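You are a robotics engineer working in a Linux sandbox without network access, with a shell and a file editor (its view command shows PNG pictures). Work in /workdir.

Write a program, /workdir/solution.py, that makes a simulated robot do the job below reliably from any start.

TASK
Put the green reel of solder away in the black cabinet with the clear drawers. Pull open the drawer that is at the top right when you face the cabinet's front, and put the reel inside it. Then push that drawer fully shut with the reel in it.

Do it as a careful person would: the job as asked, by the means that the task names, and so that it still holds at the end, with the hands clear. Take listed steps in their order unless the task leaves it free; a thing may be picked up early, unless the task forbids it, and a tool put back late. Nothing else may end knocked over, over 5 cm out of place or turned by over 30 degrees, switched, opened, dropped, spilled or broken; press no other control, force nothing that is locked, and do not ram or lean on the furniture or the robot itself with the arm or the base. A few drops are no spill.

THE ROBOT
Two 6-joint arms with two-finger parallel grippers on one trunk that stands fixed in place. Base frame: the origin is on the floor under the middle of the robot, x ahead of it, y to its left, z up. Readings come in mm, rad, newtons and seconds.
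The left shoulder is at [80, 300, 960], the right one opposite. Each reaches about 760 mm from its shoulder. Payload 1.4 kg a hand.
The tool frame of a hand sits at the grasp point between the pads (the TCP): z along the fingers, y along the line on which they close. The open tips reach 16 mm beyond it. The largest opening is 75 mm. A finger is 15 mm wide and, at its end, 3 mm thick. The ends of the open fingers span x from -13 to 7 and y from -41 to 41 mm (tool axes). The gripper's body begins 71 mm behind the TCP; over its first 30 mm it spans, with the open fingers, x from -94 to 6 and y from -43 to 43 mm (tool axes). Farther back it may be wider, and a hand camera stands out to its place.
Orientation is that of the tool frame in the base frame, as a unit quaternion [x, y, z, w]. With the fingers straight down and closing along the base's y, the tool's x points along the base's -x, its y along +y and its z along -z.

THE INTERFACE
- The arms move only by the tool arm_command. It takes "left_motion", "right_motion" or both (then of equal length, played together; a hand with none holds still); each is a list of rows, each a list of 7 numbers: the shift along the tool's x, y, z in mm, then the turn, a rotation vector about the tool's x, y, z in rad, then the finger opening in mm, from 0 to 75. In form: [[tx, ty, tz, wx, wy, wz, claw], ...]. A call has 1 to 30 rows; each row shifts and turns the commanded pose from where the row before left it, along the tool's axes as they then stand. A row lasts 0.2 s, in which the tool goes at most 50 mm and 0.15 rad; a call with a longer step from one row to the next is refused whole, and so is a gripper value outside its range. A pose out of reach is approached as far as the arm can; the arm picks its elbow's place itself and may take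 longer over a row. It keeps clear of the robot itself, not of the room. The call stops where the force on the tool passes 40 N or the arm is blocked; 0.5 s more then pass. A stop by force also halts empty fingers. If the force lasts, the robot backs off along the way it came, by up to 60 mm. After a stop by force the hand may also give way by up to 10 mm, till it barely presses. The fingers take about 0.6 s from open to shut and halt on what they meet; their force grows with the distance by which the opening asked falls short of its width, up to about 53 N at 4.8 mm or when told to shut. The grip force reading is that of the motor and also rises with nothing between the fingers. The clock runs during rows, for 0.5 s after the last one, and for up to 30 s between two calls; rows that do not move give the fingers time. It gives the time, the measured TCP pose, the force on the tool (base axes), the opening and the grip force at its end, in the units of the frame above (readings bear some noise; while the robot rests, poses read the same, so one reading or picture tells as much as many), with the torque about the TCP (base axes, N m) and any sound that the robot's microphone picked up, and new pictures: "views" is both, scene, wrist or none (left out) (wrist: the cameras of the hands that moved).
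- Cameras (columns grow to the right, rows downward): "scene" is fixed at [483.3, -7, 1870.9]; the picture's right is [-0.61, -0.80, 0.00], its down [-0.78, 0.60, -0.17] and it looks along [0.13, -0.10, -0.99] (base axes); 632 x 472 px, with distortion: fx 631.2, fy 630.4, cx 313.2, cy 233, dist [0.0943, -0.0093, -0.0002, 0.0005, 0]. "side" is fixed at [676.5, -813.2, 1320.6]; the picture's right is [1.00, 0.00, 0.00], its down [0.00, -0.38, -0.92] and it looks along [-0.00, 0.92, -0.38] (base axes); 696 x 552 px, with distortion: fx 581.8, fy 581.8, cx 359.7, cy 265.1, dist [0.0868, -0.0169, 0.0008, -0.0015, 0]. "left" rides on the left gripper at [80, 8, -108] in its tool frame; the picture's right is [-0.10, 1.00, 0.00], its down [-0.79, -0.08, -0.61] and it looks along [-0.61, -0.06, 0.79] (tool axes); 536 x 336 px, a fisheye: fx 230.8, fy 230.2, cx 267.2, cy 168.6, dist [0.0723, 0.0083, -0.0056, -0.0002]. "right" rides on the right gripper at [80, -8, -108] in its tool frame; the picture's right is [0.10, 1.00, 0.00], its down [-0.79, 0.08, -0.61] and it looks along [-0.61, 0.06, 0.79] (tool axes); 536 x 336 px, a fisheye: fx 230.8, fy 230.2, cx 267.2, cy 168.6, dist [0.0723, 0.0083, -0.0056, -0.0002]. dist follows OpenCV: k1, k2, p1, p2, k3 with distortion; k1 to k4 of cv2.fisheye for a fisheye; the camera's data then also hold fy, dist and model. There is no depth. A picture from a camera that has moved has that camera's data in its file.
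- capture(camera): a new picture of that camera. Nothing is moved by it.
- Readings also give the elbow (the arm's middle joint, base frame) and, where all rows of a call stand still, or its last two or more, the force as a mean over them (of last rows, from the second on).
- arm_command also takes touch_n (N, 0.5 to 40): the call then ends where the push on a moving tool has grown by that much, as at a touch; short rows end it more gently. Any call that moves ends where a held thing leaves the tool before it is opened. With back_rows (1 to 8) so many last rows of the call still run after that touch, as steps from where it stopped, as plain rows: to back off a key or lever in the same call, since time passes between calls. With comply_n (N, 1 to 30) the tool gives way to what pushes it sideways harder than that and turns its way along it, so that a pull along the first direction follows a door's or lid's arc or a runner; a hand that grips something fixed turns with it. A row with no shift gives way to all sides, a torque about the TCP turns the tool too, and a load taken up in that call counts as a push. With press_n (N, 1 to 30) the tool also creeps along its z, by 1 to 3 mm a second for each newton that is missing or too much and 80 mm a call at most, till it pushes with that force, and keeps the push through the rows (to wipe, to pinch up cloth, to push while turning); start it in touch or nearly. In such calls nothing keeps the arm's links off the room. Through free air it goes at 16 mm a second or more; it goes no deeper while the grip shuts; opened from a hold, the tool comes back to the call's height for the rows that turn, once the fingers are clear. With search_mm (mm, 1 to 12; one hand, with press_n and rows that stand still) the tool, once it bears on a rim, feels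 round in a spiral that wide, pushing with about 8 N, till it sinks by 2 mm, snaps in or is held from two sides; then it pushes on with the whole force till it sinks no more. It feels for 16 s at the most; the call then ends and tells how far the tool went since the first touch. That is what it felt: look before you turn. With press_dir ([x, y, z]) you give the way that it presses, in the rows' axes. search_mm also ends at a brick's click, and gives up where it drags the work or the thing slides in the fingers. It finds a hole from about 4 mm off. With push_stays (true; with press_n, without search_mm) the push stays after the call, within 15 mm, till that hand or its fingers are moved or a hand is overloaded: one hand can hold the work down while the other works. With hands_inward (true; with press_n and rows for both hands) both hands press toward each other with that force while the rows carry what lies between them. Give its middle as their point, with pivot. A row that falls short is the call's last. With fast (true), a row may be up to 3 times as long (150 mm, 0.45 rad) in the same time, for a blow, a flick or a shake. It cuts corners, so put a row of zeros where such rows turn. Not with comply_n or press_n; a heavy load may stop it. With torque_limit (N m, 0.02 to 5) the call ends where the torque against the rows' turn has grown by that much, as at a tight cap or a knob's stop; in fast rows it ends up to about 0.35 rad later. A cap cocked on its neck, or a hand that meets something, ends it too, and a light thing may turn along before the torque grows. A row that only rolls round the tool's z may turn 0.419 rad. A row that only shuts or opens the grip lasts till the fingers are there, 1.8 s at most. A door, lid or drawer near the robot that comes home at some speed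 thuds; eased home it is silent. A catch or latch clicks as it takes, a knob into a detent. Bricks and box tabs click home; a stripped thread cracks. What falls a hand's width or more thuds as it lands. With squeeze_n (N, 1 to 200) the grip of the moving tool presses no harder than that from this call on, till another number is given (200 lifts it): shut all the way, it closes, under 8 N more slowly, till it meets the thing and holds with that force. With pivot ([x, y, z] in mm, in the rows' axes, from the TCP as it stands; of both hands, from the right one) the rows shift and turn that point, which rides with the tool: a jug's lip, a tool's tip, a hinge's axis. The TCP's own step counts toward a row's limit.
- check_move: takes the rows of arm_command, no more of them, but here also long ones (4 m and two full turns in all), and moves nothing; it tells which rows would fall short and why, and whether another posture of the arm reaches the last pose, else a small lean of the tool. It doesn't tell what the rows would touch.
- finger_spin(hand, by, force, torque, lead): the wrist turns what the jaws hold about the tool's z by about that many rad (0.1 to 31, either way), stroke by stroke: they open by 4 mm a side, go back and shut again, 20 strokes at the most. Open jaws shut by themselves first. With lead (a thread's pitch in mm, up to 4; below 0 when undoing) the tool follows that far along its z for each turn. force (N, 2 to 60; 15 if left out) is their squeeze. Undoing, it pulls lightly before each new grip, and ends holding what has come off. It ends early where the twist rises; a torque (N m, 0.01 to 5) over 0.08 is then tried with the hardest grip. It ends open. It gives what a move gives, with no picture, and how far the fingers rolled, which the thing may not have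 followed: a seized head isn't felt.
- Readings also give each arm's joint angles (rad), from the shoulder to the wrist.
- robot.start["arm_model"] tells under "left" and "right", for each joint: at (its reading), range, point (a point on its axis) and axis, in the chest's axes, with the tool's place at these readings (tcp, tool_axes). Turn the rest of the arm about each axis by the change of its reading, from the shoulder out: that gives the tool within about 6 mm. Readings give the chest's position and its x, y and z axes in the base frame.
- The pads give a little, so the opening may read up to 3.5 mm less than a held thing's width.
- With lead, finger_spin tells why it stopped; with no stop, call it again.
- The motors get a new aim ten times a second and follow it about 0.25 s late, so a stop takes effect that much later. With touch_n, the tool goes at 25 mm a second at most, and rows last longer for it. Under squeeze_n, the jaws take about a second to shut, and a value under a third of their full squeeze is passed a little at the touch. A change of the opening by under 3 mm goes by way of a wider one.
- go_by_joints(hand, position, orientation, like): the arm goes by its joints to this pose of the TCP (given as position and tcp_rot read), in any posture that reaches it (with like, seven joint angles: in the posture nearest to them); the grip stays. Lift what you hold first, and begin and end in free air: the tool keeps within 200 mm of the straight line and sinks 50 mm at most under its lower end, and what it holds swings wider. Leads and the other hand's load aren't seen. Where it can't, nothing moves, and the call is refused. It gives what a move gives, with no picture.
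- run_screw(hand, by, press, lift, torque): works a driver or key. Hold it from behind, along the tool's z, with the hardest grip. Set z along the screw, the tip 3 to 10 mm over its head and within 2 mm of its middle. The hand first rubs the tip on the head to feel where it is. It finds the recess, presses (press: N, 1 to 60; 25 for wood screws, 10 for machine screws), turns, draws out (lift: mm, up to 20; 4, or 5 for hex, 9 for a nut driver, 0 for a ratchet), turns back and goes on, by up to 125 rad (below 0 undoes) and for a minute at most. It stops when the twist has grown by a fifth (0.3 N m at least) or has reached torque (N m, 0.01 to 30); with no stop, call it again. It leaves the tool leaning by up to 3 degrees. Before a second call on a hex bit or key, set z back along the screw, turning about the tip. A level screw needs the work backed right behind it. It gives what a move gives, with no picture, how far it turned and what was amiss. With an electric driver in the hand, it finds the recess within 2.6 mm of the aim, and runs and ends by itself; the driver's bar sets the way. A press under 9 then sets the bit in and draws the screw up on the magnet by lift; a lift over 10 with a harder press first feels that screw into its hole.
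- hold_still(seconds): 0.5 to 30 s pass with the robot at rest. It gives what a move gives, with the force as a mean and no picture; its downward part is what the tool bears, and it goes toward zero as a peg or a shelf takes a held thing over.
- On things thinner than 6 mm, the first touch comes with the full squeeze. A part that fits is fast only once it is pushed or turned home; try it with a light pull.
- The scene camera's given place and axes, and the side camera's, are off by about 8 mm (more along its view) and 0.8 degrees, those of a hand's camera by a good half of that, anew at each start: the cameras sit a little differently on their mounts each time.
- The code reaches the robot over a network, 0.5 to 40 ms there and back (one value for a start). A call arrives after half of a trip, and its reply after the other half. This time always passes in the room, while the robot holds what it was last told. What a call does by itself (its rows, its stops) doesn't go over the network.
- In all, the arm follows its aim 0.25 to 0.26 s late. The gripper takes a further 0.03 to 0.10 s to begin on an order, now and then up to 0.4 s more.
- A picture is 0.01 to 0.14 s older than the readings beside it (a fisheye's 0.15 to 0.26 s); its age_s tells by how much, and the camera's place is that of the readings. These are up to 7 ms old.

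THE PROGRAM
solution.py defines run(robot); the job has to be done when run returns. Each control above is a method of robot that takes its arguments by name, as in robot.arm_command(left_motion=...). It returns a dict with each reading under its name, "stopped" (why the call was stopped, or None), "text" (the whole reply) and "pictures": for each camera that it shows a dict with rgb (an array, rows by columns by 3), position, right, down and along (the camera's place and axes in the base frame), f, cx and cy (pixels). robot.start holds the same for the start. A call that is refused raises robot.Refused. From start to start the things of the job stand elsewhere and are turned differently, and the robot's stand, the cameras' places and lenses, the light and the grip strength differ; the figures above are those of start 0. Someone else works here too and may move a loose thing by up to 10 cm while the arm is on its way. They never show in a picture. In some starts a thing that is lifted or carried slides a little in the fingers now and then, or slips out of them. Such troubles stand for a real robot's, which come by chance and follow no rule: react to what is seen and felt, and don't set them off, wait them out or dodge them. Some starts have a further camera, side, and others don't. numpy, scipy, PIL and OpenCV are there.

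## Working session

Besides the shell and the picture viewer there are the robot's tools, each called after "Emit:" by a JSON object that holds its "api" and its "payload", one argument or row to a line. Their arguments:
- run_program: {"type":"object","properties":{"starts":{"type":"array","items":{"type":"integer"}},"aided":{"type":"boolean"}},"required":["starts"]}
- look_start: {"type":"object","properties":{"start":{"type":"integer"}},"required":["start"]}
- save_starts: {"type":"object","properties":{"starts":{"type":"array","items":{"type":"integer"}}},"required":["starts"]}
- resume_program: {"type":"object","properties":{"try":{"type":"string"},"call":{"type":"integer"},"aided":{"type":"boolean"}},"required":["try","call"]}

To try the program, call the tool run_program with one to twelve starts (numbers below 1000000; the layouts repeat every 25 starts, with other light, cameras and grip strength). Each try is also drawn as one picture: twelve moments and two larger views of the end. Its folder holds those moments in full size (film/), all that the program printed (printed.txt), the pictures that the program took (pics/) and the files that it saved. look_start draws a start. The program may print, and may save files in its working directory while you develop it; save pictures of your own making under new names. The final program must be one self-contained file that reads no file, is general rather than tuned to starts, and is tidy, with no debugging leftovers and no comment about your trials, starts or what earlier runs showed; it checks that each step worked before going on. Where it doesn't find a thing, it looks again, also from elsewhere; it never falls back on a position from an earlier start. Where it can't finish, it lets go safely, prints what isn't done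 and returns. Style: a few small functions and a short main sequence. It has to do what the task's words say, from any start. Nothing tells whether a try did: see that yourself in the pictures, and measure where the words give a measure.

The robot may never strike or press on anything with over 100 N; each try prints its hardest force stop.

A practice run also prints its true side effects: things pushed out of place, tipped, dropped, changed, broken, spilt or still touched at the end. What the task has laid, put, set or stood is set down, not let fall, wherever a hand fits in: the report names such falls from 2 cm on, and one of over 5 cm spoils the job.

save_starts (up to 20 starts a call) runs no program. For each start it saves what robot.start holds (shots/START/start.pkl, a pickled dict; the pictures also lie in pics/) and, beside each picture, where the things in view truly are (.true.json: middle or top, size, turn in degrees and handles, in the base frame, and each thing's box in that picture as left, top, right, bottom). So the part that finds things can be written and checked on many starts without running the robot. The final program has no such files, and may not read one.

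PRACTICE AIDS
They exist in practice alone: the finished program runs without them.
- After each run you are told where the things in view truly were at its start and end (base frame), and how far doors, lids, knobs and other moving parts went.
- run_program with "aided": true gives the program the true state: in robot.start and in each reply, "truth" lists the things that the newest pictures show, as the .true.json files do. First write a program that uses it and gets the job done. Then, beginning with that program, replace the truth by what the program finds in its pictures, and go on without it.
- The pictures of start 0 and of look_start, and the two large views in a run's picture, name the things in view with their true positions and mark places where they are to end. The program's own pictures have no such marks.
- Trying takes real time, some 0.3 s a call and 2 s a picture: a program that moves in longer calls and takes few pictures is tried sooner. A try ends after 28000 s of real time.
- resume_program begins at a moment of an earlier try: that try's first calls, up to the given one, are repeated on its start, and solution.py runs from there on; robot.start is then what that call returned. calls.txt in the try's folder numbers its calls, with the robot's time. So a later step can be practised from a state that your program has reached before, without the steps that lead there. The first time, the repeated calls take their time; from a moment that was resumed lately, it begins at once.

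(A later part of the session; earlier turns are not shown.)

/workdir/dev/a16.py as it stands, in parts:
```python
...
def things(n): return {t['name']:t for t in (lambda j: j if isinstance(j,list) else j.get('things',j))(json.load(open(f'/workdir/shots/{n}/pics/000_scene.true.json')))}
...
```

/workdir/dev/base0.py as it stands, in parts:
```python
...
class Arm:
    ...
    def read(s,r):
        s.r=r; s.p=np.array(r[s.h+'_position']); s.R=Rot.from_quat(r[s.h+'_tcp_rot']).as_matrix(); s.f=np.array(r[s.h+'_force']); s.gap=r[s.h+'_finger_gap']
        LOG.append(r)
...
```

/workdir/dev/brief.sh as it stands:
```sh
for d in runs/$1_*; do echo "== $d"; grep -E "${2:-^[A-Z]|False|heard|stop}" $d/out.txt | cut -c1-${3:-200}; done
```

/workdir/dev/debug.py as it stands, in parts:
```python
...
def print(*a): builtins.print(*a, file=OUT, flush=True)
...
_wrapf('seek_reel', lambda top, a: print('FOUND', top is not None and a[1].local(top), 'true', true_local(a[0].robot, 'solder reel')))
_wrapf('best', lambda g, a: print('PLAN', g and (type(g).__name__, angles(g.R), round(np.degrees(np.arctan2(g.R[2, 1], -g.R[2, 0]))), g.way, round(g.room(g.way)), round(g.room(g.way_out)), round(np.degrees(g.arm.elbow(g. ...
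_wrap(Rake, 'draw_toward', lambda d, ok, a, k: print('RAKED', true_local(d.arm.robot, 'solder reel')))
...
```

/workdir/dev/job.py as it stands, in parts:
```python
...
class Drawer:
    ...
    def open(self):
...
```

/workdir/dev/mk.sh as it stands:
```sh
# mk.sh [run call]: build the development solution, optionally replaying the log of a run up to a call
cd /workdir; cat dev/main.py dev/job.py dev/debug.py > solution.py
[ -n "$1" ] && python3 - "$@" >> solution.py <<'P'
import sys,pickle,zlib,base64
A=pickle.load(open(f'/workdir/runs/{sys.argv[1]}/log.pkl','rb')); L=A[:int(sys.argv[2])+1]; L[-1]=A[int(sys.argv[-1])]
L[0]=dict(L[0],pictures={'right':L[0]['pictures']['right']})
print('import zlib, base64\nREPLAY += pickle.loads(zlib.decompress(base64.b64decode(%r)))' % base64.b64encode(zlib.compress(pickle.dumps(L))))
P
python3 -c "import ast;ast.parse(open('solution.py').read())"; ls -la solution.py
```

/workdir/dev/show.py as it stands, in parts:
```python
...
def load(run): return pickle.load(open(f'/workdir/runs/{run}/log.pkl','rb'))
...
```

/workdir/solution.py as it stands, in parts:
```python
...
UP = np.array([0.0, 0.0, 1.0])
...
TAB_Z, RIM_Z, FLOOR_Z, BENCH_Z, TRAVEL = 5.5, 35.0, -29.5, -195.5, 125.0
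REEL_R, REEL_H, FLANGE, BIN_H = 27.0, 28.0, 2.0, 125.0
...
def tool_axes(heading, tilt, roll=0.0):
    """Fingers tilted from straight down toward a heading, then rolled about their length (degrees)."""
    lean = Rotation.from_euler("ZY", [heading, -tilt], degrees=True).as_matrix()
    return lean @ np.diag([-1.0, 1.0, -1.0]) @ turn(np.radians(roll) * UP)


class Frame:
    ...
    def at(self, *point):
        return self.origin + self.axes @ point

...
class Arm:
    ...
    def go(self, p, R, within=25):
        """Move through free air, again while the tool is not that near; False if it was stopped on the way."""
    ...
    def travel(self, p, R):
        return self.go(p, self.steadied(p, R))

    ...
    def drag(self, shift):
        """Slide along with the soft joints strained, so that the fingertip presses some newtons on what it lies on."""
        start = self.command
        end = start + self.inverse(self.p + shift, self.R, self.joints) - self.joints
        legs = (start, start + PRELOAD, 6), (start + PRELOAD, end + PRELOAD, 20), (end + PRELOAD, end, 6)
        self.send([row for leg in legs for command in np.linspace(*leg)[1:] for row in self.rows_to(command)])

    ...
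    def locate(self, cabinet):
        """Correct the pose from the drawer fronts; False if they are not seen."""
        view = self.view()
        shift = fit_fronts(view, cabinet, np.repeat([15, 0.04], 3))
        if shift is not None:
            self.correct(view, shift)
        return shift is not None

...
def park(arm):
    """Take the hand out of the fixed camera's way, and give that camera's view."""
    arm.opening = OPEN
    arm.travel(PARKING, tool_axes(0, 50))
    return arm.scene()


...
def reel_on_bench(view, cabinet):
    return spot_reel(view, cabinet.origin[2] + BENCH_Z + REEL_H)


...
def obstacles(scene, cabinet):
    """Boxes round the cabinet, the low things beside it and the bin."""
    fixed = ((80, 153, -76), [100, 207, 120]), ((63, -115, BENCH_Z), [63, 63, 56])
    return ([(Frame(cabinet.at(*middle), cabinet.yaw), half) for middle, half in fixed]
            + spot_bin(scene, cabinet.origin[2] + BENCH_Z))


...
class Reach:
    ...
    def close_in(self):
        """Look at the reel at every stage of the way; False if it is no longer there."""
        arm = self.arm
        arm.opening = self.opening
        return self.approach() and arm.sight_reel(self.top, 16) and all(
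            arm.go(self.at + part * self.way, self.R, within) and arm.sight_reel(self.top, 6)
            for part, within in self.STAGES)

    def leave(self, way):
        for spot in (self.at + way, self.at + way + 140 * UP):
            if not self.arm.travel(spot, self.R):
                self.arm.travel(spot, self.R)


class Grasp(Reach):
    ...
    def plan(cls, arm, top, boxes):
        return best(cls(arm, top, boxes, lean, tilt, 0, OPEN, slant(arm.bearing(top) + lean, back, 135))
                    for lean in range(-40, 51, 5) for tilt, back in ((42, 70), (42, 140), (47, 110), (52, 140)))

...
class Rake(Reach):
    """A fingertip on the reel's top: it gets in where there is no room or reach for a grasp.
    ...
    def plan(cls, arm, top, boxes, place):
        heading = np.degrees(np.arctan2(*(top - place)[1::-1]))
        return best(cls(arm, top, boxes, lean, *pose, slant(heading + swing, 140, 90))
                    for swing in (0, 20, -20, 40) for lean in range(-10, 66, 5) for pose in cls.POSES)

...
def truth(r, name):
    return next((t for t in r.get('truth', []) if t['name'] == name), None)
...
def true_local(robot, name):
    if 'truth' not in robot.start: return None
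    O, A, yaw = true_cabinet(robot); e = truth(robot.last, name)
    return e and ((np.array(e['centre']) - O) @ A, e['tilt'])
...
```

```bash
cd /workdir; sed -n '53,68p' runs/048_start18/out.txt | cut -c1-210; sh dev/brief.sh 048 '^(FOUND|PLAN|RAKED|PU|LAID|PICK|STOW|STICK|Not|Done)|limit|blocked|reel.*False|thud' 150 | tail -n +8
```

```text
FOUND [ -45.9  -47.1 -167.5] true (array([ -49. ,  -53. , -181.5]), 0)
PLAN ('Rake', array([65.4, 80. ]), -72, array([ -62.8, -125.1,   90. ]), -1, -1, 51)
 t204.8 p [ 694.8 -246.4 1035.8] [65. 80.] e75 miss [ 1.7 -2.9 -1.9] lag [ 0.3  0.3 -0.3  1.5 -0.3 -1.4] f [-5.  1. -1.] gap 69.9 | -0.0 ([738, -126, 754], 0) 
 t209.2 p [ 692.7 -243.2  898.1] [66. 80.] e83 miss [-0.4  0.3  0.4] lag [ 0.2  0.7  0.3 -0.7  0.2  0.3] f [-3.  1.  2.] gap 69.9 | -0.0 ([738, -126, 754], 0) 
reel 55 True 0.91 0.91 shift [12.5 -3.3 15.3] offset [24.8 10.8 16.8] twist [-4.  -2.2  3.8] p [ 705.2 -246.5  913.5]
 t213.2 p [ 723.6 -187.8  857.6] [65. 80.] e77 miss [ 2.3 -0.6  0.4] lag [ 0.1  0.3  0.2 -0.3  0.   0.3] f [-4. -2.  2.] gap 69.9 | -0.0 ([738, -126, 754], 0) 
reel 57 True 0.89 0.91 shift [-6.   0.4 -7.2] offset [18.8 11.1  9.5] twist [-3.3 -3.1  3.8] p [ 717.6 -187.5  850.3]
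 t216.7 p [ 735.6 -155.5  834.4] [66. 80.] e67 miss [-1.4  0.5 -0.2] lag [ 0.   0.9 -1.   1.2  0.3  0.1] f [-6. -2.  2.] gap 69.9 | -0.0 ([738, -126, 754], 0) 
reel 59 True 0.86 0.91 shift [-0.6  1.7 -3.2] offset [18.2 12.9  6.3] twist [-2.9 -3.3  3.8] p [ 735.  -153.7  831.2]
 t220.1 p [ 755.7 -118.4  817.9] [65. 80.] e54 miss [-0.1 -0.   2.2] lag [ 0.1  1.1 -0.6  0.2  0.4 -0.3] f [-7. -0.  3.] gap 69.9 | -0.0 ([738, -126, 754], 0) 
 t226.6 p [ 709.4 -190.9  811.2] [67. 80.] e75 miss [-46.4 -72.5  -4.5] lag [-0.3  0.1 -0.8  0.6  1.5  0.7] f [0. 0. 2.] gap 69.4 | -0.0 ([693, -191, 754], 0) 
 t231.0 p [ 719.  -204.2  944.1] [64. 80.] e76 miss [ 3.5 -5.6  1.4] lag [-0.3 -1.1 -0.5 -0.3 -0.1  0.1] f [-1.  0. -2.] gap 69.4 | -0.0 ([693, -192, 754], 0) 
 t235.4 p [ 714.7 -199.5 1085.9] [65. 80.] e60 miss [-0.8 -0.9  3.2] lag [ 0.2 -0.3 -0.6  0.6 -0.3  0.1] f [-1.  0. -2.] gap 69.4 | -0.0 ([693, -192, 754], 0) 
RAKED (array([ -94. , -119. , -181.5]), 0)
 t243.6 p [ 430.  -400.2 1045.9] [-0. 50.] e111 miss [ 0.  -0.2  0.9] lag [-0.3  0.7 -0.7  0.7  0.   0. ] f [-2.  2. -1.] gap 69.4 | -0.0 ([693, -192, 754], 0) 
FOUND [ -92.6 -111.9 -167.5] true (array([ -94. , -119. , -181.5]), 0)
STICKS False
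FOUND [ -45.9  -47.1 -167.5] true (array([ -49. ,  -53. , -181.5]), 0)
PLAN ('Rake', array([65.4, 80. ]), -72, array([ -62.8, -125.1,   90. ]), -1, -1, 51)
RAKED (array([ -94. , -119. , -181.5]), 0)
FOUND [ -92.6 -111.9 -167.5] true (array([ -94. , -119. , -181.5]), 0)
PLAN ('Grasp', array([46., 52.]), 0, array([ -97.3, -100.6,  135. ]), 21, 21, 56)
PULLED True touch [-20.1   0.9   7.2]
FOUND [ -92.7 -114.9 -167.5] true (array([ -94. , -119. , -181.5]), 0)
PLAN ('Grasp', array([50.7, 52. ]), 0, array([ -88.7, -108.4,  135. ]), 25, 24, 50)
PUSHEDIN False 0.334
PICKED True
PUSHEDIN False 0.302
LAID True
STOWED True (array([-55. ,   6. , -15.5]), 0)
PUSHED True
STICKS False
Done: the reel is in the top right drawer, and the drawer is shut.
```

```bash
cd /workdir; sed -i 's/g\.way, round(g.room(g.way))/g.opening, g.way, round(g.room(g.way))/; s/g.opening, g.opening/g.opening/' dev/debug.py; sh dev/mk.sh 024_start13 25 37
```

```text
-rw-r--r-- 1 agent agent 2307640 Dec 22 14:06 solution.py
```

Emit:
{"api": "resume_program", "payload": {
  "try": "024_start13",
  "call": 37,
  "aided": true
}}

```text
start 13: the program ran to its end; ended at 423 s after 104 calls; force stops 2, the hardest at 40 N; side effects: none; picture: runs/049_start13/film.png
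truly, at the start (base frame, mm): top right small parts cabinet drawer middle [860.0, -73.0, 925.0], slid to 0.0 (shut 0.0, open 125.0); solder reel middle [669.0, -181.0, 754.0], turned 168.0 degrees; top right small parts cabinet drawer inside top [862.0, -73.0, 906.0], turned -90.0 degrees; tester's TEST key middle [474.0, 357.0, 764.0], slid to -0.0 (shut 0.0, open 2.0); cell tester's contact clip middle [465.0, 383.0, 770.0], turned to -0.0 degrees (shut 0.0, open 100.0); cell tester middle [495.0, 380.0, 754.0], turned -96.0 degrees; pencil middle [270.0, 250.0, 744.0], turned -90.0 degrees; steel parts dish middle [520.0, 200.0, 761.0], turned -90.0 degrees; rechargeable cell middle [488.0, 475.0, 742.0], turned -66.0 degrees; rechargeable cell middle [529.0, 448.0, 742.0], turned -116.0 degrees; insulating tape middle [445.0, 90.0, 749.0], turned -90.0 degrees; small circuit board middle [450.0, 520.0, 744.0], turned -83.0 degrees; cross screwdriver middle [660.0, 330.0, 755.0], turned -6.0 degrees; cell charger's contact clip middle [600.0, 475.0, 770.0], turned to -0.0 degrees (shut 0.0, open 100.0); small circuit board middle [542.0, 518.0, 744.0], turned -89.0 degrees; pliers middle [658.0, 178.0, 748.0], turned -81.0 degrees
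truly, at the end (base frame, mm): top right small parts cabinet drawer middle [860.0, -73.0, 925.0], slid to -0.0 (shut 0.0, open 125.0); solder reel middle [842.0, -76.0, 920.0], turned 141.0 degrees; tester's TEST key middle [474.0, 357.0, 764.0], slid to -0.0 (shut 0.0, open 2.0); cell tester's contact clip middle [465.0, 383.0, 770.0], turned to -0.0 degrees (shut 0.0, open 100.0); cell tester middle [495.0, 380.0, 754.0], turned -96.0 degrees; pencil middle [270.0, 250.0, 744.0], turned -90.0 degrees; steel parts dish middle [520.0, 200.0, 761.0], turned -90.0 degrees; rechargeable cell middle [488.0, 475.0, 742.0], turned -66.0 degrees; rechargeable cell middle [529.0, 448.0, 742.0], turned -116.0 degrees; insulating tape middle [445.0, 90.0, 749.0], turned -90.0 degrees; small circuit board middle [450.0, 520.0, 744.0], turned -83.0 degrees; cross screwdriver middle [660.0, 330.0, 755.0], turned -6.0 degrees; cell charger's contact clip middle [600.0, 475.0, 770.0], turned to -0.0 degrees (shut 0.0, open 100.0); small circuit board middle [542.0, 518.0, 744.0], turned -89.0 degrees; pliers middle [658.0, 178.0, 748.0], turned -81.0 degrees; cell charger middle [641.0, 475.0, 757.0], turned -90.0 degrees
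truly, parts that move: top right small parts cabinet drawer slides from 0 (shut) to 125 (open) mm: 0 at the start, 0 to 124.8 on the way, -0 at the end; tester's TEST key slides from 0 (shut) to 2 (open) mm: -0 at the start, -0 to -0 on the way, -0 at the end; cell tester's contact clip turns from 0 (shut) to 100 (open) degrees: -0 at the start, -0 to -0 on the way, -0 at the end; cell charger's contact clip turns from 0 (shut) to 100 (open) degrees: -0 at the start, -0 to -0 on the way, -0 at the end; top third small parts cabinet drawer slides from 0 (shut) to 125 (open) mm: 0 at the start, 0 to 0 on the way, 0 at the end; middle right small parts cabinet drawer slides from 0 (shut) to 125 (open) mm: 0 at the start, 0 to 0 on the way, 0 at the end; middle third small parts cabinet drawer slides from 0 (shut) to 125 (open) mm: 0 at the start, 0 to 0 on the way, 0 at the end; bottom right small parts cabinet drawer slides from 0 (shut) to 125 (open) mm: 0 at the start, 0 to 0 on the way, 0 at the end
```

```bash
cd /workdir; sh dev/mk.sh 024_start24 25 37
```

```text
-rw-r--r-- 1 agent agent 2412848 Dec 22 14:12 solution.py
```

Emit:
{"api": "resume_program", "payload": {
  "try": "024_start24",
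  "call": 37,
  "aided": true
}}

```text
start 24: the program ran to its end; ended at 435 s after 109 calls; force stops 1, the hardest at 40 N; side effects: none; picture: runs/050_start24/film.png
truly, at the start (base frame, mm): top right small parts cabinet drawer middle [860.0, -73.0, 925.0], slid to 0.0 (shut 0.0, open 125.0); solder reel middle [687.0, -187.0, 754.0], turned 178.0 degrees; tester's TEST key middle [474.0, 357.0, 764.0], slid to -0.0 (shut 0.0, open 2.0); cell tester's contact clip middle [465.0, 383.0, 770.0], turned to -0.0 degrees (shut 0.0, open 100.0); cell tester middle [495.0, 380.0, 754.0], turned -96.0 degrees; pencil middle [270.0, 250.0, 744.0], turned -90.0 degrees; steel parts dish middle [520.0, 200.0, 761.0], turned -90.0 degrees; rechargeable cell middle [488.0, 475.0, 742.0], turned -66.0 degrees; rechargeable cell middle [529.0, 448.0, 742.0], turned -116.0 degrees; insulating tape middle [445.0, 90.0, 749.0], turned -90.0 degrees; small circuit board middle [450.0, 520.0, 744.0], turned -83.0 degrees; cross screwdriver middle [660.0, 330.0, 755.0], turned -6.0 degrees; cell charger's contact clip middle [600.0, 475.0, 770.0], turned to -0.0 degrees (shut 0.0, open 100.0); small circuit board middle [542.0, 518.0, 744.0], turned -89.0 degrees; pliers middle [658.0, 178.0, 748.0], turned -81.0 degrees; parts bin middle [540.0, -50.0, 802.0], turned -90.0 degrees
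truly, at the end (base frame, mm): top right small parts cabinet drawer middle [860.0, -73.0, 925.0], slid to -0.0 (shut 0.0, open 125.0); solder reel middle [845.0, -74.0, 920.0], turned 149.0 degrees; tester's TEST key middle [474.0, 357.0, 764.0], slid to -0.0 (shut 0.0, open 2.0); cell tester's contact clip middle [465.0, 383.0, 770.0], turned to -0.0 degrees (shut 0.0, open 100.0); cell tester middle [495.0, 380.0, 754.0], turned -96.0 degrees; pencil middle [270.0, 250.0, 744.0], turned -90.0 degrees; steel parts dish middle [520.0, 200.0, 761.0], turned -90.0 degrees; rechargeable cell middle [488.0, 475.0, 742.0], turned -66.0 degrees; rechargeable cell middle [529.0, 448.0, 742.0], turned -116.0 degrees; insulating tape middle [445.0, 90.0, 749.0], turned -90.0 degrees; small circuit board middle [450.0, 520.0, 744.0], turned -83.0 degrees; cross screwdriver middle [660.0, 330.0, 755.0], turned -6.0 degrees; cell charger's contact clip middle [600.0, 475.0, 770.0], turned to -0.0 degrees (shut 0.0, open 100.0); small circuit board middle [542.0, 518.0, 744.0], turned -89.0 degrees; pliers middle [658.0, 178.0, 748.0], turned -81.0 degrees; cell charger middle [641.0, 475.0, 757.0], turned -90.0 degrees
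truly, parts that move: top right small parts cabinet drawer slides from 0 (shut) to 125 (open) mm: 0 at the start, 0 to 124.8 on the way, -0 at the end; tester's TEST key slides from 0 (shut) to 2 (open) mm: -0 at the start, -0 to -0 on the way, -0 at the end; cell tester's contact clip turns from 0 (shut) to 100 (open) degrees: -0 at the start, -0 to -0 on the way, -0 at the end; cell charger's contact clip turns from 0 (shut) to 100 (open) degrees: -0 at the start, -0 to -0 on the way, -0 at the end; middle right small parts cabinet drawer slides from 0 (shut) to 125 (open) mm: 0 at the start, 0 to 0 on the way, 0 at the end; top third small parts cabinet drawer slides from 0 (shut) to 125 (open) mm: 0 at the start, 0 to 0 on the way, 0 at the end; middle third small parts cabinet drawer slides from 0 (shut) to 125 (open) mm: 0 at the start, 0 to 0 on the way, 0 at the end; bottom right small parts cabinet drawer slides from 0 (shut) to 125 (open) mm: 0 at the start, 0 to 0 on the way, 0 at the end
```

```bash
cd /workdir; for n in 049 050; do sh dev/brief.sh $n '^(FOUND|PLAN|RAKED|PUL|LAID|PICK|STOW|STICK|Not|Done)|limit|blocked|reel.*False|thud' 170; done
```

```text
== runs/049_start13
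FOUND [-117.9 -107.2 -167.5] true (array([-118. , -108. , -181.5]), 0)
PULLED True touch [-28.6   1.3   6. ]
FOUND [ -46.8  -55.  -167.5] true (array([ -46. ,  -52. , -181.5]), 0)
PLAN None
STOWED False (array([ -46. ,  -52. , -181.5]), 0)
 t167.5 p [758.  -79.4 947.6] [19. 90.] e40 miss [-6.6  1.   0.5] lag [0. 0. 0. 0. 0. 0.] f [-8. -2.  1.] gap 44.1 | -0.0 ([741, -125, 754], 0) stopped in row 7 (right ha
STICKS False
FOUND [ -46.9  -52.  -167.5] true (array([ -46. ,  -52. , -181.5]), 0)
PLAN ('Rake', array([58.9, 80. ]), -72, 70, array([ -76.5, -117.2,   90. ]), 0, 0, 52)
RAKED (array([ -95. , -109. , -181.5]), 0)
FOUND [ -94.  -106.8 -167.5] true (array([ -95. , -109. , -181.5]), 0)
PLAN ('Grasp', array([40.2, 52. ]), 0, 70, array([-107. ,  -90.3,  135. ]), 15, 15, 51)
 t268.9 p [756.6 -81.5 945.7] [20. 91.] e41 miss [-6.4  1.2 -0.2] lag [0. 0. 0. 0. 0. 0.] f [-6. -2.  0.] gap 43.9 | -0.0 ([692, -182, 754], 0) stopped in row 7 (right ha
PULLED True touch [-19.3   2.1   5. ]
FOUND [ -94.  -106.8 -167.5] true (array([ -95. , -109. , -181.5]), 0)
PLAN ('Grasp', array([40.2, 52. ]), 0, 70, array([-107. ,  -90.3,  135. ]), 15, 15, 51)
PICKED True
LAID True
STOWED True (array([-67. ,  -3. , -15.5]), 0)
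STICKS False
Done: the reel is in the top right drawer, and the drawer is shut.
== runs/050_start24
FOUND [ -99.3 -107.  -167.5] true (array([-100. , -114. , -181.5]), 0)
PULLED True touch [-29.5   0.3   6. ]
FOUND [ -78.4  -38.  -167.5] true (array([ -80. ,  -34. , -181.5]), 0)
PLAN None
STOWED False (array([ -80. ,  -34. , -181.5]), 0)
 t174.6 p [758.9 -45.3 938.5] [23. 91.] e43 miss [-5.8  1.4  1.9] lag [0. 0. 0. 0. 0. 0.] f [-8. -2.  1.] gap 43.6 | -0.0 ([707, -107, 754], 0) stopped in row 7 (right ha
STICKS False
FOUND [ -78.5  -26.  -167.5] true (array([ -80. ,  -34. , -181.5]), 0)
PLAN ('Rake', array([74.4, 80. ]), -72, 70, array([ -35.1, -135.5,   90. ]), -1, -1, 45)
RAKED (array([-105. , -105. , -181.5]), 0)
FOUND [-102.3  -98.  -167.5] true (array([-105. , -105. , -181.5]), 0)
PLAN ('Grasp', array([44., 52.]), 0, 70, array([-100.7,  -97.3,  135. ]), 9, 9, 52)
PULLED True touch [-17.8   0.    5.1]
FOUND [-105.3 -101.1 -167.5] true (array([-105. , -105. , -181.5]), 0)
PLAN ('Grasp', array([43.8, 52. ]), 0, 70, array([-101. ,  -96.9,  135. ]), 12, 12, 54)
PICKED True
LAID True
STOWED True (array([-65. ,  -1. , -15.5]), 0)
STICKS False
Done: the reel is in the top right drawer, and the drawer is shut.
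```

```bash
cd /workdir; cp dev/job.py dev/job_050.py; cat > dev/a44.py <<'E'
import pickle,glob,numpy as np
from scipy.spatial.transform import Rotation
seen=set(); free=[]; grow=[]
for f in sorted(glob.glob('/workdir/runs/0[2345]*/log.pkl')):
    if not any(k in f for k in ('023','024','038','040','041','043','048','049','050')): continue
    L=pickle.load(open(f,'rb')); i=1
    while i<len(L):
        if L[i].get('kw',{}).get('touch_n'):
            j=i
            while L[j].get('kw',{}).get('touch_n'): j+=1
            k=i-1
            while 'right_position' not in L[k] or L[k].get('call')=='capture': k-=1
            seq=[L[k]]+L[i:j]; key=tuple(seq[-1]['right_position'])
            if key not in seen:
                seen.add(key)
                t=next((t for t in L[0]['truth'] if t['name'].startswith('top right small') and 'axis' in t)); ax=-np.array(t['axis'])
                g=[(np.array(r['right_position'])-seq[0]['right_position'])@ax for r in seq]; F=[-np.array(r['right_force'])@ax for r in seq]
                lag=[6*n-x for n,x in enumerate(g)]
                print(f.split('/')[-2][:3]+f.split('/')[-2][9:], 'lag',np.round(lag[1:],0).astype(int),'F',np.round(F).astype(int),(seq[-1]['stopped'] or '')[46:62].replace('ol ',''),end=' | ')
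            i=j
        i+=1
E
python3 dev/a44.py | fold -w 230
```

```text
0240 lag [0 2] F [7 6 0] e tochanged b | 0240 lag [0 0 5] F [ 8 12 13  0] e tochanged b | 0241 lag [0 0 2] F [ 7  7 10  0] he tochanged  | 0241 lag [0 0 6] F [ 7  7  8 -1] e tochanged b | 02413 lag [5] F [-1 -1] e tochanged b | 02
413 lag [0 5] F [ 7  7 -3] e tochanged b | 02413 lag [0 0 5] F [ 7  7  9 -2] e tochanged b | 02413 lag [-1 -1  0  2] F [6 8 8 8 3] e tochanged b | 02417 lag [ 1  1  5 12] F [ 3  2  2  4 -1] e tochanged b | 02417 lag [ 0  0  3 10] 
F [3 3 2 4 0] e tochanged b | 02418 lag [0 4] F [ 9  8 -2] e tochanged b | 02418 lag [0 0] F [7 7 1] e tochanged b | 02419 lag [ 1  0  5 12] F [2 3 2 4 0] e tochanged b | 02419 lag [ 2  1  3 10] F [4 3 3 4 1] e tochanged b | 02421
 lag [-1  3] F [ 7  8 -5] e tochanged b | 02421 lag [ 0 -1  4] F [8 8 8 0] e tochanged b | 02424 lag [5] F [ 8 -8] e tochanged b | 02424 lag [-1  4] F [ 7  8 -3] e tochanged b | 02424 lag [1 0 5] F [12  7  8  0] e tochanged b | 02
424 lag [0 1 1 6] F [ 7  7 10  7 -1] e tochanged b | 03813 lag [-1  3] F [8 9 5] e tochanged b | 03813 lag [0 0 5] F [ 9  8 10  8] e tochanged b | 03818 lag [0 2 8] F [ 8  8 18 -1] e topassed it | 03818 lag [0 1 7] F [ 9  8 14 -3]
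 e tochanged b | 03824 lag [0 2] F [8 6 6] e tochanged b | 03824 lag [0 1 6] F [ 9  8 11 12] e topassed it | 04024 lag [0 0 0 1 7] F [ 7 10  9  8 12  7] e topassed it | 04024 lag [1 0 6] F [ 7  7 11  9] e topassed it | 04024 lag [
0 0 5] F [ 8  8  8 13] e tochanged b | 04118 lag [0 2 8] F [-2 14 17  0] e topassed it | 04118 lag [0 4] F [ 8 10 -1] e tochanged b | 04118 lag [0 0 6] F [7 8 8 1] e tochanged b | 04118 lag [0 2 8] F [ 7  8 29  0] e topassed it | 
04118 lag [1 1 6] F [13 12  8  0] e tochanged b | 04318 lag [ 0 -1  4] F [ 8  8 15  1] e tochanged b | 04318 lag [0 3] F [10  8  0] e tochanged b | 04318 lag [-1  0  5] F [8 7 8 0] e tochanged b | 04318 lag [ 1  3 10] F [ 8  8 18 
 0] e topassed it | 04318 lag [0 0 6] F [ 8  7  5 -2] e tochanged b | 04818 lag [0 3] F [10  2 -1] e tochanged b | 04818 lag [0 0 6] F [ 5  8  4 -1] e tochanged b | 04913 lag [ 0  0 -1  0  7] F [ 8  8 12  9 19  8] e topassed it | 
04913 lag [1 2 8] F [ 8  8 18  6] e topassed it | 04913 lag [-1  1] F [9 1 4] e tochanged b | 05024 lag [ 0  0 -1  0  6] F [ 7  8 12  9 10  8] e topassed it | 05024 lag [0 0 6] F [15 12 10  9] e tochanged b | 05024 lag [0 0 6] F [
 8  7 18 10] e tochanged b | 
```

```bash
cd /workdir; cat > dev/exp_aisle.py <<'E'
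_seek = seek_reel; MOVED = []
def seek_reel(arm, cabinet, scene):
    top = _seek(arm, cabinet, scene)
    if MOVED: return top
    MOVED.append(1)
    X, Y = TARGET[round(truth(arm.robot.start, 'solder reel')['yaw']) % len(TARGET)]
    target = cabinet.at(X, Y, BENCH_Z + REEL_H); now = top
    arm.travel(cabinet.at(-145, 0, 80), tool_axes(cabinet.yaw + 3, 50)); arm.locate(cabinet); error = arm.error
    for _ in range(3):
        if np.linalg.norm(now - target) < 12: break
        g = Rake.plan(arm, target, obstacles(scene, cabinet), top)
        g.top, g.at = now, g.at + now - target
        if g.close_in():
            arm.go(g.at + 8 * UP, g.R, within=9); d = target - now
            arm.drag(d * (1 + 8 / np.linalg.norm(d))); arm.travel(arm.p + 20 * UP, g.R)
        g.leave(g.way); arm.error = error
        now = reel_on_bench(park(arm), cabinet)
    print('SETUP', X, Y, true_local(arm.robot, 'solder reel'))
    return top
E
sh dev/mk.sh; (echo "TARGET=[(-47,-50),(-80,-34),(-62,-38),(-92,-45)]"; cat dev/exp_aisle.py) >> solution.py; python3 - <<'E'
import sys; sys.argv=['x','g']
exec(open('/workdir/dev/a16.py').read())
print({n:round(things(n)['solder reel']['yaw'])%4 for n in range(25) if 'solder reel' in things(n)})
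E
```

```text
-rw-r--r-- 1 agent agent 39969 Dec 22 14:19 solution.py
{0: 3, 1: 1, 2: 0, 3: 0, 4: 3, 5: 0, 6: 3, 7: 2, 8: 3, 9: 2, 10: 0, 11: 3, 12: 0, 13: 0, 14: 2, 15: 2, 16: 0, 17: 0, 18: 0, 19: 3, 20: 2, 21: 2, 22: 1, 23: 0, 24: 2}
```

Emit:
{"api": "run_program", "payload": {
  "starts": [3,22,1,0,21],
  "aided": true
}}

```text
start 3: the program ran to its end; ended at 483 s after 157 calls; force stops 0; side effects: none; picture: runs/051_start3/film.png
truly, at the start (base frame, mm): top right small parts cabinet drawer middle [769.0, -165.0, 925.0], slid to 0.0 (shut 0.0, open 125.0); solder reel middle [566.0, -127.0, 754.0], turned 168.0 degrees; top right small parts cabinet drawer inside top [770.0, -166.0, 906.0], turned -135.0 degrees; used adapter board middle [403.0, 304.0, 744.0], turned -135.0 degrees; insulating tape middle [590.0, 244.0, 749.0], turned -135.0 degrees; pencil middle [580.0, 481.0, 744.0], turned -135.0 degrees; parts bin middle [559.0, 78.0, 802.0], turned -135.0 degrees; box of wood screws middle [668.0, -251.0, 766.0], turned -51.0 degrees; steel parts dish middle [721.0, 269.0, 761.0], turned -135.0 degrees; used adapter board middle [608.0, 49.0, 748.0], turned -149.0 degrees; used adapter board middle [607.0, 1.0, 748.0], turned -127.0 degrees; middle right small parts cabinet drawer middle [769.0, -165.0, 848.0], slid to 0.0 (shut 0.0, open 125.0); small circuit board middle [748.0, -144.0, 755.0], turned -128.0 degrees; bottom right small parts cabinet drawer middle [769.0, -165.0, 770.0], slid to 0.0 (shut 0.0, open 125.0); tester's TEST key middle [800.0, 412.0, 764.0], slid to -0.0 (shut 0.0, open 2.0); pliers middle [803.0, 156.0, 748.0], turned -126.0 degrees
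truly, at the end (base frame, mm): top right small parts cabinet drawer middle [769.0, -165.0, 925.0], slid to -0.0 (shut 0.0, open 125.0); solder reel middle [759.0, -165.0, 920.0], turned 170.0 degrees; top right small parts cabinet drawer inside top [770.0, -166.0, 906.0], turned -135.0 degrees; used adapter board middle [403.0, 304.0, 744.0], turned -135.0 degrees; insulating tape middle [590.0, 244.0, 749.0], turned -135.0 degrees; pencil middle [580.0, 481.0, 744.0], turned -135.0 degrees; parts bin middle [559.0, 78.0, 802.0], turned -135.0 degrees; steel parts dish middle [721.0, 269.0, 761.0], turned -135.0 degrees; used adapter board middle [608.0, 49.0, 748.0], turned -149.0 degrees; box of wood screws middle [668.0, -251.0, 766.0], turned -51.0 degrees; used adapter board middle [607.0, 1.0, 748.0], turned -127.0 degrees; tester's TEST key middle [800.0, 412.0, 764.0], slid to -0.0 (shut 0.0, open 2.0); middle right small parts cabinet drawer middle [769.0, -165.0, 848.0], slid to 0.0 (shut 0.0, open 125.0); pliers middle [803.0, 156.0, 748.0], turned -126.0 degrees
truly, parts that move: top right small parts cabinet drawer slides from 0 (shut) to 125 (open) mm: 0 at the start, 0 to 124.8 on the way, -0 at the end; middle right small parts cabinet drawer slides from 0 (shut) to 125 (open) mm: 0 at the start, 0 to 0 on the way, 0 at the end; bottom right small parts cabinet drawer slides from 0 (shut) to 125 (open) mm: 0 at the start, 0 to 0 on the way, 0 at the end; tester's TEST key slides from 0 (shut) to 2 (open) mm: -0 at the start, -0 to -0 on the way, -0 at the end; top third small parts cabinet drawer slides from 0 (shut) to 125 (open) mm: 0 at the start, 0 to 0 on the way, 0 at the end; middle third small parts cabinet drawer slides from 0 (shut) to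 125 (open) mm: 0 at the start, 0 to 0 on the way, 0 at the end; top second small parts cabinet drawer slides from 0 (shut) to 125 (open) mm: 0 at the start, 0 to 0 on the way, 0 at the end; bottom third small parts cabinet drawer slides from 0 (shut) to 125 (open) mm: 0 at the start, 0 to 0 on the way, 0 at the end

start 22: the program ran to its end; ended at 428 s after 141 calls; force stops 0; side effects: none; picture: runs/051_start22/film.png
truly, at the start (base frame, mm): top right small parts cabinet drawer middle [769.0, -165.0, 925.0], slid to 0.0 (shut 0.0, open 125.0); solder reel middle [554.0, -115.0, 754.0], turned 125.0 degrees; top right small parts cabinet drawer inside top [770.0, -166.0, 906.0], turned -135.0 degrees; used adapter board middle [403.0, 304.0, 744.0], turned -135.0 degrees; insulating tape middle [590.0, 244.0, 749.0], turned -135.0 degrees; pencil middle [580.0, 481.0, 744.0], turned -135.0 degrees; box of wood screws middle [668.0, -251.0, 766.0], turned -51.0 degrees; parts bin middle [559.0, 78.0, 802.0], turned -135.0 degrees; small screw middle [691.0, 269.0, 756.0], turned 25.0 degrees; steel parts dish middle [721.0, 269.0, 761.0], turned -135.0 degrees; small screw middle [722.0, 254.0, 756.0], turned -22.0 degrees; used adapter board middle [608.0, 49.0, 748.0], turned -149.0 degrees; small screw middle [730.0, 290.0, 756.0], turned -69.0 degrees; used adapter board middle [607.0, 1.0, 748.0], turned -127.0 degrees; middle right small parts cabinet drawer middle [769.0, -165.0, 848.0], slid to 0.0 (shut 0.0, open 125.0); bottom right small parts cabinet drawer middle [769.0, -165.0, 770.0], slid to 0.0 (shut 0.0, open 125.0)
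truly, at the end (base frame, mm): top right small parts cabinet drawer middle [769.0, -165.0, 925.0], slid to 0.0 (shut 0.0, open 125.0); solder reel middle [762.0, -158.0, 920.0], turned 139.0 degrees; top right small parts cabinet drawer inside top [770.0, -166.0, 906.0], turned -135.0 degrees; used adapter board middle [403.0, 304.0, 744.0], turned -135.0 degrees; insulating tape middle [590.0, 244.0, 749.0], turned -135.0 degrees; pencil middle [580.0, 481.0, 744.0], turned -135.0 degrees; parts bin middle [559.0, 78.0, 802.0], turned -135.0 degrees; small screw middle [691.0, 269.0, 756.0], turned 25.0 degrees; steel parts dish middle [721.0, 269.0, 761.0], turned -135.0 degrees; small screw middle [722.0, 254.0, 756.0], turned -22.0 degrees; used adapter board middle [608.0, 49.0, 748.0], turned -149.0 degrees; small screw middle [730.0, 290.0, 756.0], turned -69.0 degrees; used adapter board middle [607.0, 1.0, 748.0], turned -127.0 degrees; box of wood screws middle [668.0, -251.0, 766.0], turned -51.0 degrees; pliers middle [803.0, 156.0, 748.0], turned -126.0 degrees
truly, parts that move: top right small parts cabinet drawer slides from 0 (shut) to 125 (open) mm: 0 at the start, 0 to 124.8 on the way, 0 at the end; middle right small parts cabinet drawer slides from 0 (shut) to 125 (open) mm: 0 at the start, 0 to 0 on the way, 0 at the end; bottom right small parts cabinet drawer slides from 0 (shut) to 125 (open) mm: 0 at the start, 0 to 0 on the way, 0 at the end; top third small parts cabinet drawer slides from 0 (shut) to 125 (open) mm: 0 at the start, 0 to 0 on the way, 0 at the end; middle third small parts cabinet drawer slides from 0 (shut) to 125 (open) mm: 0 at the start, 0 to 0 on the way, 0 at the end; top second small parts cabinet drawer slides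 from 0 (shut) to 125 (open) mm: 0 at the start, 0 to 0 on the way, 0 at the end; bottom third small parts cabinet drawer slides from 0 (shut) to 125 (open) mm: 0 at the start, 0 to 0 on the way, 0 at the end; middle second small parts cabinet drawer slides from 0 (shut) to 125 (open) mm: 0 at the start, 0 to 0 on the way, 0 at the end

start 1: the program ran to its end; ended at 764 s after 251 calls; force stops 1, the hardest at 40 N; side effects: none; picture: runs/051_start1/film.png
truly, at the start (base frame, mm): top right small parts cabinet drawer middle [860.0, -173.0, 925.0], slid to 0.0 (shut 0.0, open 125.0); solder reel middle [684.0, -280.0, 754.0], turned 153.0 degrees; cell tester's contact clip middle [465.0, 283.0, 770.0], turned to -0.0 degrees (shut 0.0, open 100.0); tester's TEST key middle [474.0, 257.0, 764.0], slid to -0.0 (shut 0.0, open 2.0); cell tester middle [495.0, 280.0, 754.0], turned -96.0 degrees; rechargeable cell middle [488.0, 375.0, 742.0], turned -66.0 degrees; small circuit board middle [450.0, 420.0, 744.0], turned -83.0 degrees; rechargeable cell middle [529.0, 348.0, 742.0], turned -116.0 degrees; small circuit board middle [542.0, 418.0, 744.0], turned -89.0 degrees; parts bin middle [540.0, -150.0, 802.0], turned -90.0 degrees; pencil middle [270.0, 150.0, 744.0], turned -90.0 degrees; cell charger's contact clip middle [600.0, 375.0, 770.0], turned to -0.0 degrees (shut 0.0, open 100.0); steel parts dish middle [520.0, 100.0, 761.0], turned -90.0 degrees; used adapter board middle [270.0, -100.0, 744.0], turned -90.0 degrees; cell charger middle [641.0, 375.0, 757.0], turned -90.0 degrees; used adapter board middle [595.0, -135.0, 748.0], turned -104.0 degrees
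truly, at the end (base frame, mm): top right small parts cabinet drawer middle [860.0, -173.0, 925.0], slid to -0.0 (shut 0.0, open 125.0); solder reel middle [830.0, -165.0, 920.0], turned 126.0 degrees; top right small parts cabinet drawer inside top [862.0, -173.0, 906.0], turned -90.0 degrees; cell tester's contact clip middle [465.0, 283.0, 770.0], turned to -0.0 degrees (shut 0.0, open 100.0); tester's TEST key middle [474.0, 257.0, 764.0], slid to -0.0 (shut 0.0, open 2.0); cell tester middle [495.0, 280.0, 754.0], turned -96.0 degrees; rechargeable cell middle [488.0, 375.0, 742.0], turned -66.0 degrees; small circuit board middle [450.0, 420.0, 744.0], turned -83.0 degrees; rechargeable cell middle [529.0, 348.0, 742.0], turned -116.0 degrees; small circuit board middle [542.0, 418.0, 744.0], turned -89.0 degrees; pencil middle [270.0, 150.0, 744.0], turned -90.0 degrees; cell charger's contact clip middle [600.0, 375.0, 770.0], turned to -0.0 degrees (shut 0.0, open 100.0); steel parts dish middle [520.0, 100.0, 761.0], turned -90.0 degrees; cell charger middle [641.0, 375.0, 757.0], turned -90.0 degrees; cross screwdriver middle [660.0, 230.0, 755.0], turned -6.0 degrees; reflow plate's knob middle [645.0, 482.0, 765.0], turned to 0.0 degrees (shut 0.0, open 120.0)
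truly, parts that move: top right small parts cabinet drawer slides from 0 (shut) to 125 (open) mm: 0 at the start, 0 to 124.8 on the way, -0 at the end; cell tester's contact clip turns from 0 (shut) to 100 (open) degrees: -0 at the start, -0 to -0 on the way, -0 at the end; tester's TEST key slides from 0 (shut) to 2 (open) mm: -0 at the start, -0 to -0 on the way, -0 at the end; cell charger's contact clip turns from 0 (shut) to 100 (open) degrees: -0 at the start, -0 to -0 on the way, -0 at the end; reflow plate's knob turns from 0 (shut) to 120 (open) degrees: 0 at the start, 0 to 0 on the way, 0 at the end; top third small parts cabinet drawer slides from 0 (shut) to 125 (open) mm: 0 at the start, 0 to 0 on the way, 0 at the end; middle right small parts cabinet drawer slides from 0 (shut) to 125 (open) mm: 0 at the start, 0 to 0 on the way, 0 at the end; bottom right small parts cabinet drawer slides from 0 (shut) to 125 (open) mm: 0 at the start, 0 to 0 on the way, 0 at the end

start 0: the program ran to its end; ended at 431 s after 149 calls; force stops 1, the hardest at 40 N; side effects: none; picture: runs/051_start0/film.png
truly, at the start (base frame, mm): top right small parts cabinet drawer middle [860.0, -73.0, 925.0], slid to 0.0 (shut 0.0, open 125.0); solder reel middle [689.0, -197.0, 754.0], turned 175.0 degrees; tester's TEST key middle [474.0, 357.0, 764.0], slid to -0.0 (shut 0.0, open 2.0); cell tester's contact clip middle [465.0, 383.0, 770.0], turned to -0.0 degrees (shut 0.0, open 100.0); cell tester middle [495.0, 380.0, 754.0], turned -96.0 degrees; pencil middle [270.0, 250.0, 744.0], turned -90.0 degrees; steel parts dish middle [520.0, 200.0, 761.0], turned -90.0 degrees; rechargeable cell middle [488.0, 475.0, 742.0], turned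 -66.0 degrees; rechargeable cell middle [529.0, 448.0, 742.0], turned -116.0 degrees; insulating tape middle [445.0, 90.0, 749.0], turned -90.0 degrees; small circuit board middle [450.0, 520.0, 744.0], turned -83.0 degrees; cross screwdriver middle [660.0, 330.0, 755.0], turned -6.0 degrees; cell charger's contact clip middle [600.0, 475.0, 770.0], turned to -0.0 degrees (shut 0.0, open 100.0); small circuit board middle [542.0, 518.0, 744.0], turned -89.0 degrees; parts bin middle [540.0, -50.0, 802.0], turned -90.0 degrees; pliers middle [658.0, 178.0, 748.0], turned -81.0 degrees
truly, at the end (base frame, mm): top right small parts cabinet drawer middle [860.0, -73.0, 925.0], slid to -0.0 (shut 0.0, open 125.0); solder reel middle [845.0, -61.0, 920.0], turned 139.0 degrees; top right small parts cabinet drawer inside top [862.0, -73.0, 906.0], turned -90.0 degrees; tester's TEST key middle [474.0, 357.0, 764.0], slid to -0.0 (shut 0.0, open 2.0); cell tester's contact clip middle [465.0, 383.0, 770.0], turned to -0.0 degrees (shut 0.0, open 100.0); cell tester middle [495.0, 380.0, 754.0], turned -96.0 degrees; pencil middle [270.0, 250.0, 744.0], turned -90.0 degrees; steel parts dish middle [520.0, 200.0, 761.0], turned -90.0 degrees; rechargeable cell middle [488.0, 475.0, 742.0], turned -66.0 degrees; rechargeable cell middle [529.0, 448.0, 742.0], turned -116.0 degrees; insulating tape middle [445.0, 90.0, 749.0], turned -90.0 degrees; small circuit board middle [450.0, 520.0, 744.0], turned -83.0 degrees; cross screwdriver middle [660.0, 330.0, 755.0], turned -6.0 degrees; cell charger's contact clip middle [600.0, 475.0, 770.0], turned to -0.0 degrees (shut 0.0, open 100.0); small circuit board middle [542.0, 518.0, 744.0], turned -89.0 degrees; pliers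 middle [658.0, 178.0, 748.0], turned -81.0 degrees
truly, parts that move: top right small parts cabinet drawer slides from 0 (shut) to 125 (open) mm: 0 at the start, 0 to 124.8 on the way, -0 at the end; tester's TEST key slides from 0 (shut) to 2 (open) mm: -0 at the start, -0 to -0 on the way, -0 at the end; cell tester's contact clip turns from 0 (shut) to 100 (open) degrees: -0 at the start, -0 to -0 on the way, -0 at the end; cell charger's contact clip turns from 0 (shut) to 100 (open) degrees: -0 at the start, -0 to -0 on the way, -0 at the end; top third small parts cabinet drawer slides from 0 (shut) to 125 (open) mm: 0 at the start, 0 to 0 on the way, 0 at the end; middle right small parts cabinet drawer slides from 0 (shut) to 125 (open) mm: 0 at the start, 0 to 0 on the way, 0 at the end; bottom right small parts cabinet drawer slides from 0 (shut) to 125 (open) mm: 0 at the start, 0 to 0 on the way, 0 at the end; middle third small parts cabinet drawer slides from 0 (shut) to 125 (open) mm: 0 at the start, 0 to 0 on the way, 0 at the end

start 21: the program ran to its end; ended at 430 s after 148 calls; force stops 4, the hardest at 40 N; side effects: none; picture: runs/051_start21/film.png
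truly, at the start (base frame, mm): top right small parts cabinet drawer middle [860.0, -73.0, 925.0], slid to 0.0 (shut 0.0, open 125.0); solder reel middle [683.0, -182.0, 754.0], turned -102.0 degrees; tester's TEST key middle [474.0, 357.0, 764.0], slid to -0.0 (shut 0.0, open 2.0); cell tester's contact clip middle [465.0, 383.0, 770.0], turned to -0.0 degrees (shut 0.0, open 100.0); cell tester middle [495.0, 380.0, 754.0], turned -96.0 degrees; pencil middle [270.0, 250.0, 744.0], turned -90.0 degrees; steel parts dish middle [520.0, 200.0, 761.0], turned -90.0 degrees; rechargeable cell middle [488.0, 475.0, 742.0], turned -66.0 degrees; rechargeable cell middle [529.0, 448.0, 742.0], turned -116.0 degrees; insulating tape middle [445.0, 90.0, 749.0], turned -90.0 degrees; small circuit board middle [450.0, 520.0, 744.0], turned -83.0 degrees; cross screwdriver middle [660.0, 330.0, 755.0], turned -6.0 degrees; cell charger's contact clip middle [600.0, 475.0, 770.0], turned to -0.0 degrees (shut 0.0, open 100.0); small circuit board middle [542.0, 518.0, 744.0], turned -89.0 degrees; parts bin middle [540.0, -50.0, 802.0], turned -90.0 degrees; pliers middle [658.0, 178.0, 748.0], turned -81.0 degrees
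truly, at the end (base frame, mm): top right small parts cabinet drawer middle [860.0, -73.0, 925.0], slid to -0.0 (shut 0.0, open 125.0); solder reel middle [841.0, -72.0, 920.0], turned -149.0 degrees; tester's TEST key middle [474.0, 357.0, 764.0], slid to -0.0 (shut 0.0, open 2.0); cell tester's contact clip middle [465.0, 383.0, 770.0], turned to -0.0 degrees (shut 0.0, open 100.0); cell tester middle [495.0, 380.0, 754.0], turned -96.0 degrees; pencil middle [270.0, 250.0, 744.0], turned -90.0 degrees; steel parts dish middle [520.0, 200.0, 761.0], turned -90.0 degrees; rechargeable cell middle [488.0, 475.0, 742.0], turned -66.0 degrees; rechargeable cell middle [529.0, 448.0, 742.0], turned -116.0 degrees; insulating tape middle [445.0, 90.0, 749.0], turned -90.0 degrees; small circuit board middle [450.0, 520.0, 744.0], turned -83.0 degrees; cross screwdriver middle [660.0, 330.0, 755.0], turned -6.0 degrees; cell charger's contact clip middle [600.0, 475.0, 770.0], turned to -0.0 degrees (shut 0.0, open 100.0); small circuit board middle [542.0, 518.0, 744.0], turned -89.0 degrees; pliers middle [658.0, 178.0, 748.0], turned -81.0 degrees; cell charger middle [641.0, 475.0, 757.0], turned -90.0 degrees
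truly, parts that move: top right small parts cabinet drawer slides from 0 (shut) to 125 (open) mm: 0 at the start, 0 to 124.8 on the way, -0 at the end; tester's TEST key slides from 0 (shut) to 2 (open) mm: -0 at the start, -0 to -0 on the way, -0 at the end; cell tester's contact clip turns from 0 (shut) to 100 (open) degrees: -0 at the start, -0 to -0 on the way, -0 at the end; cell charger's contact clip turns from 0 (shut) to 100 (open) degrees: -0 at the start, -0 to -0 on the way, -0 at the end; top third small parts cabinet drawer slides from 0 (shut) to 125 (open) mm: 0 at the start, 0 to 0 on the way, 0 at the end; middle right small parts cabinet drawer slides from 0 (shut) to 125 (open) mm: 0 at the start, 0 to 0 on the way, 0 at the end; bottom right small parts cabinet drawer slides from 0 (shut) to 125 (open) mm: 0 at the start, 0 to 0 on the way, 0 at the end; middle third small parts cabinet drawer slides from 0 (shut) to 125 (open) mm: 0 at the start, 0 to 0 on the way, 0 at the end
```

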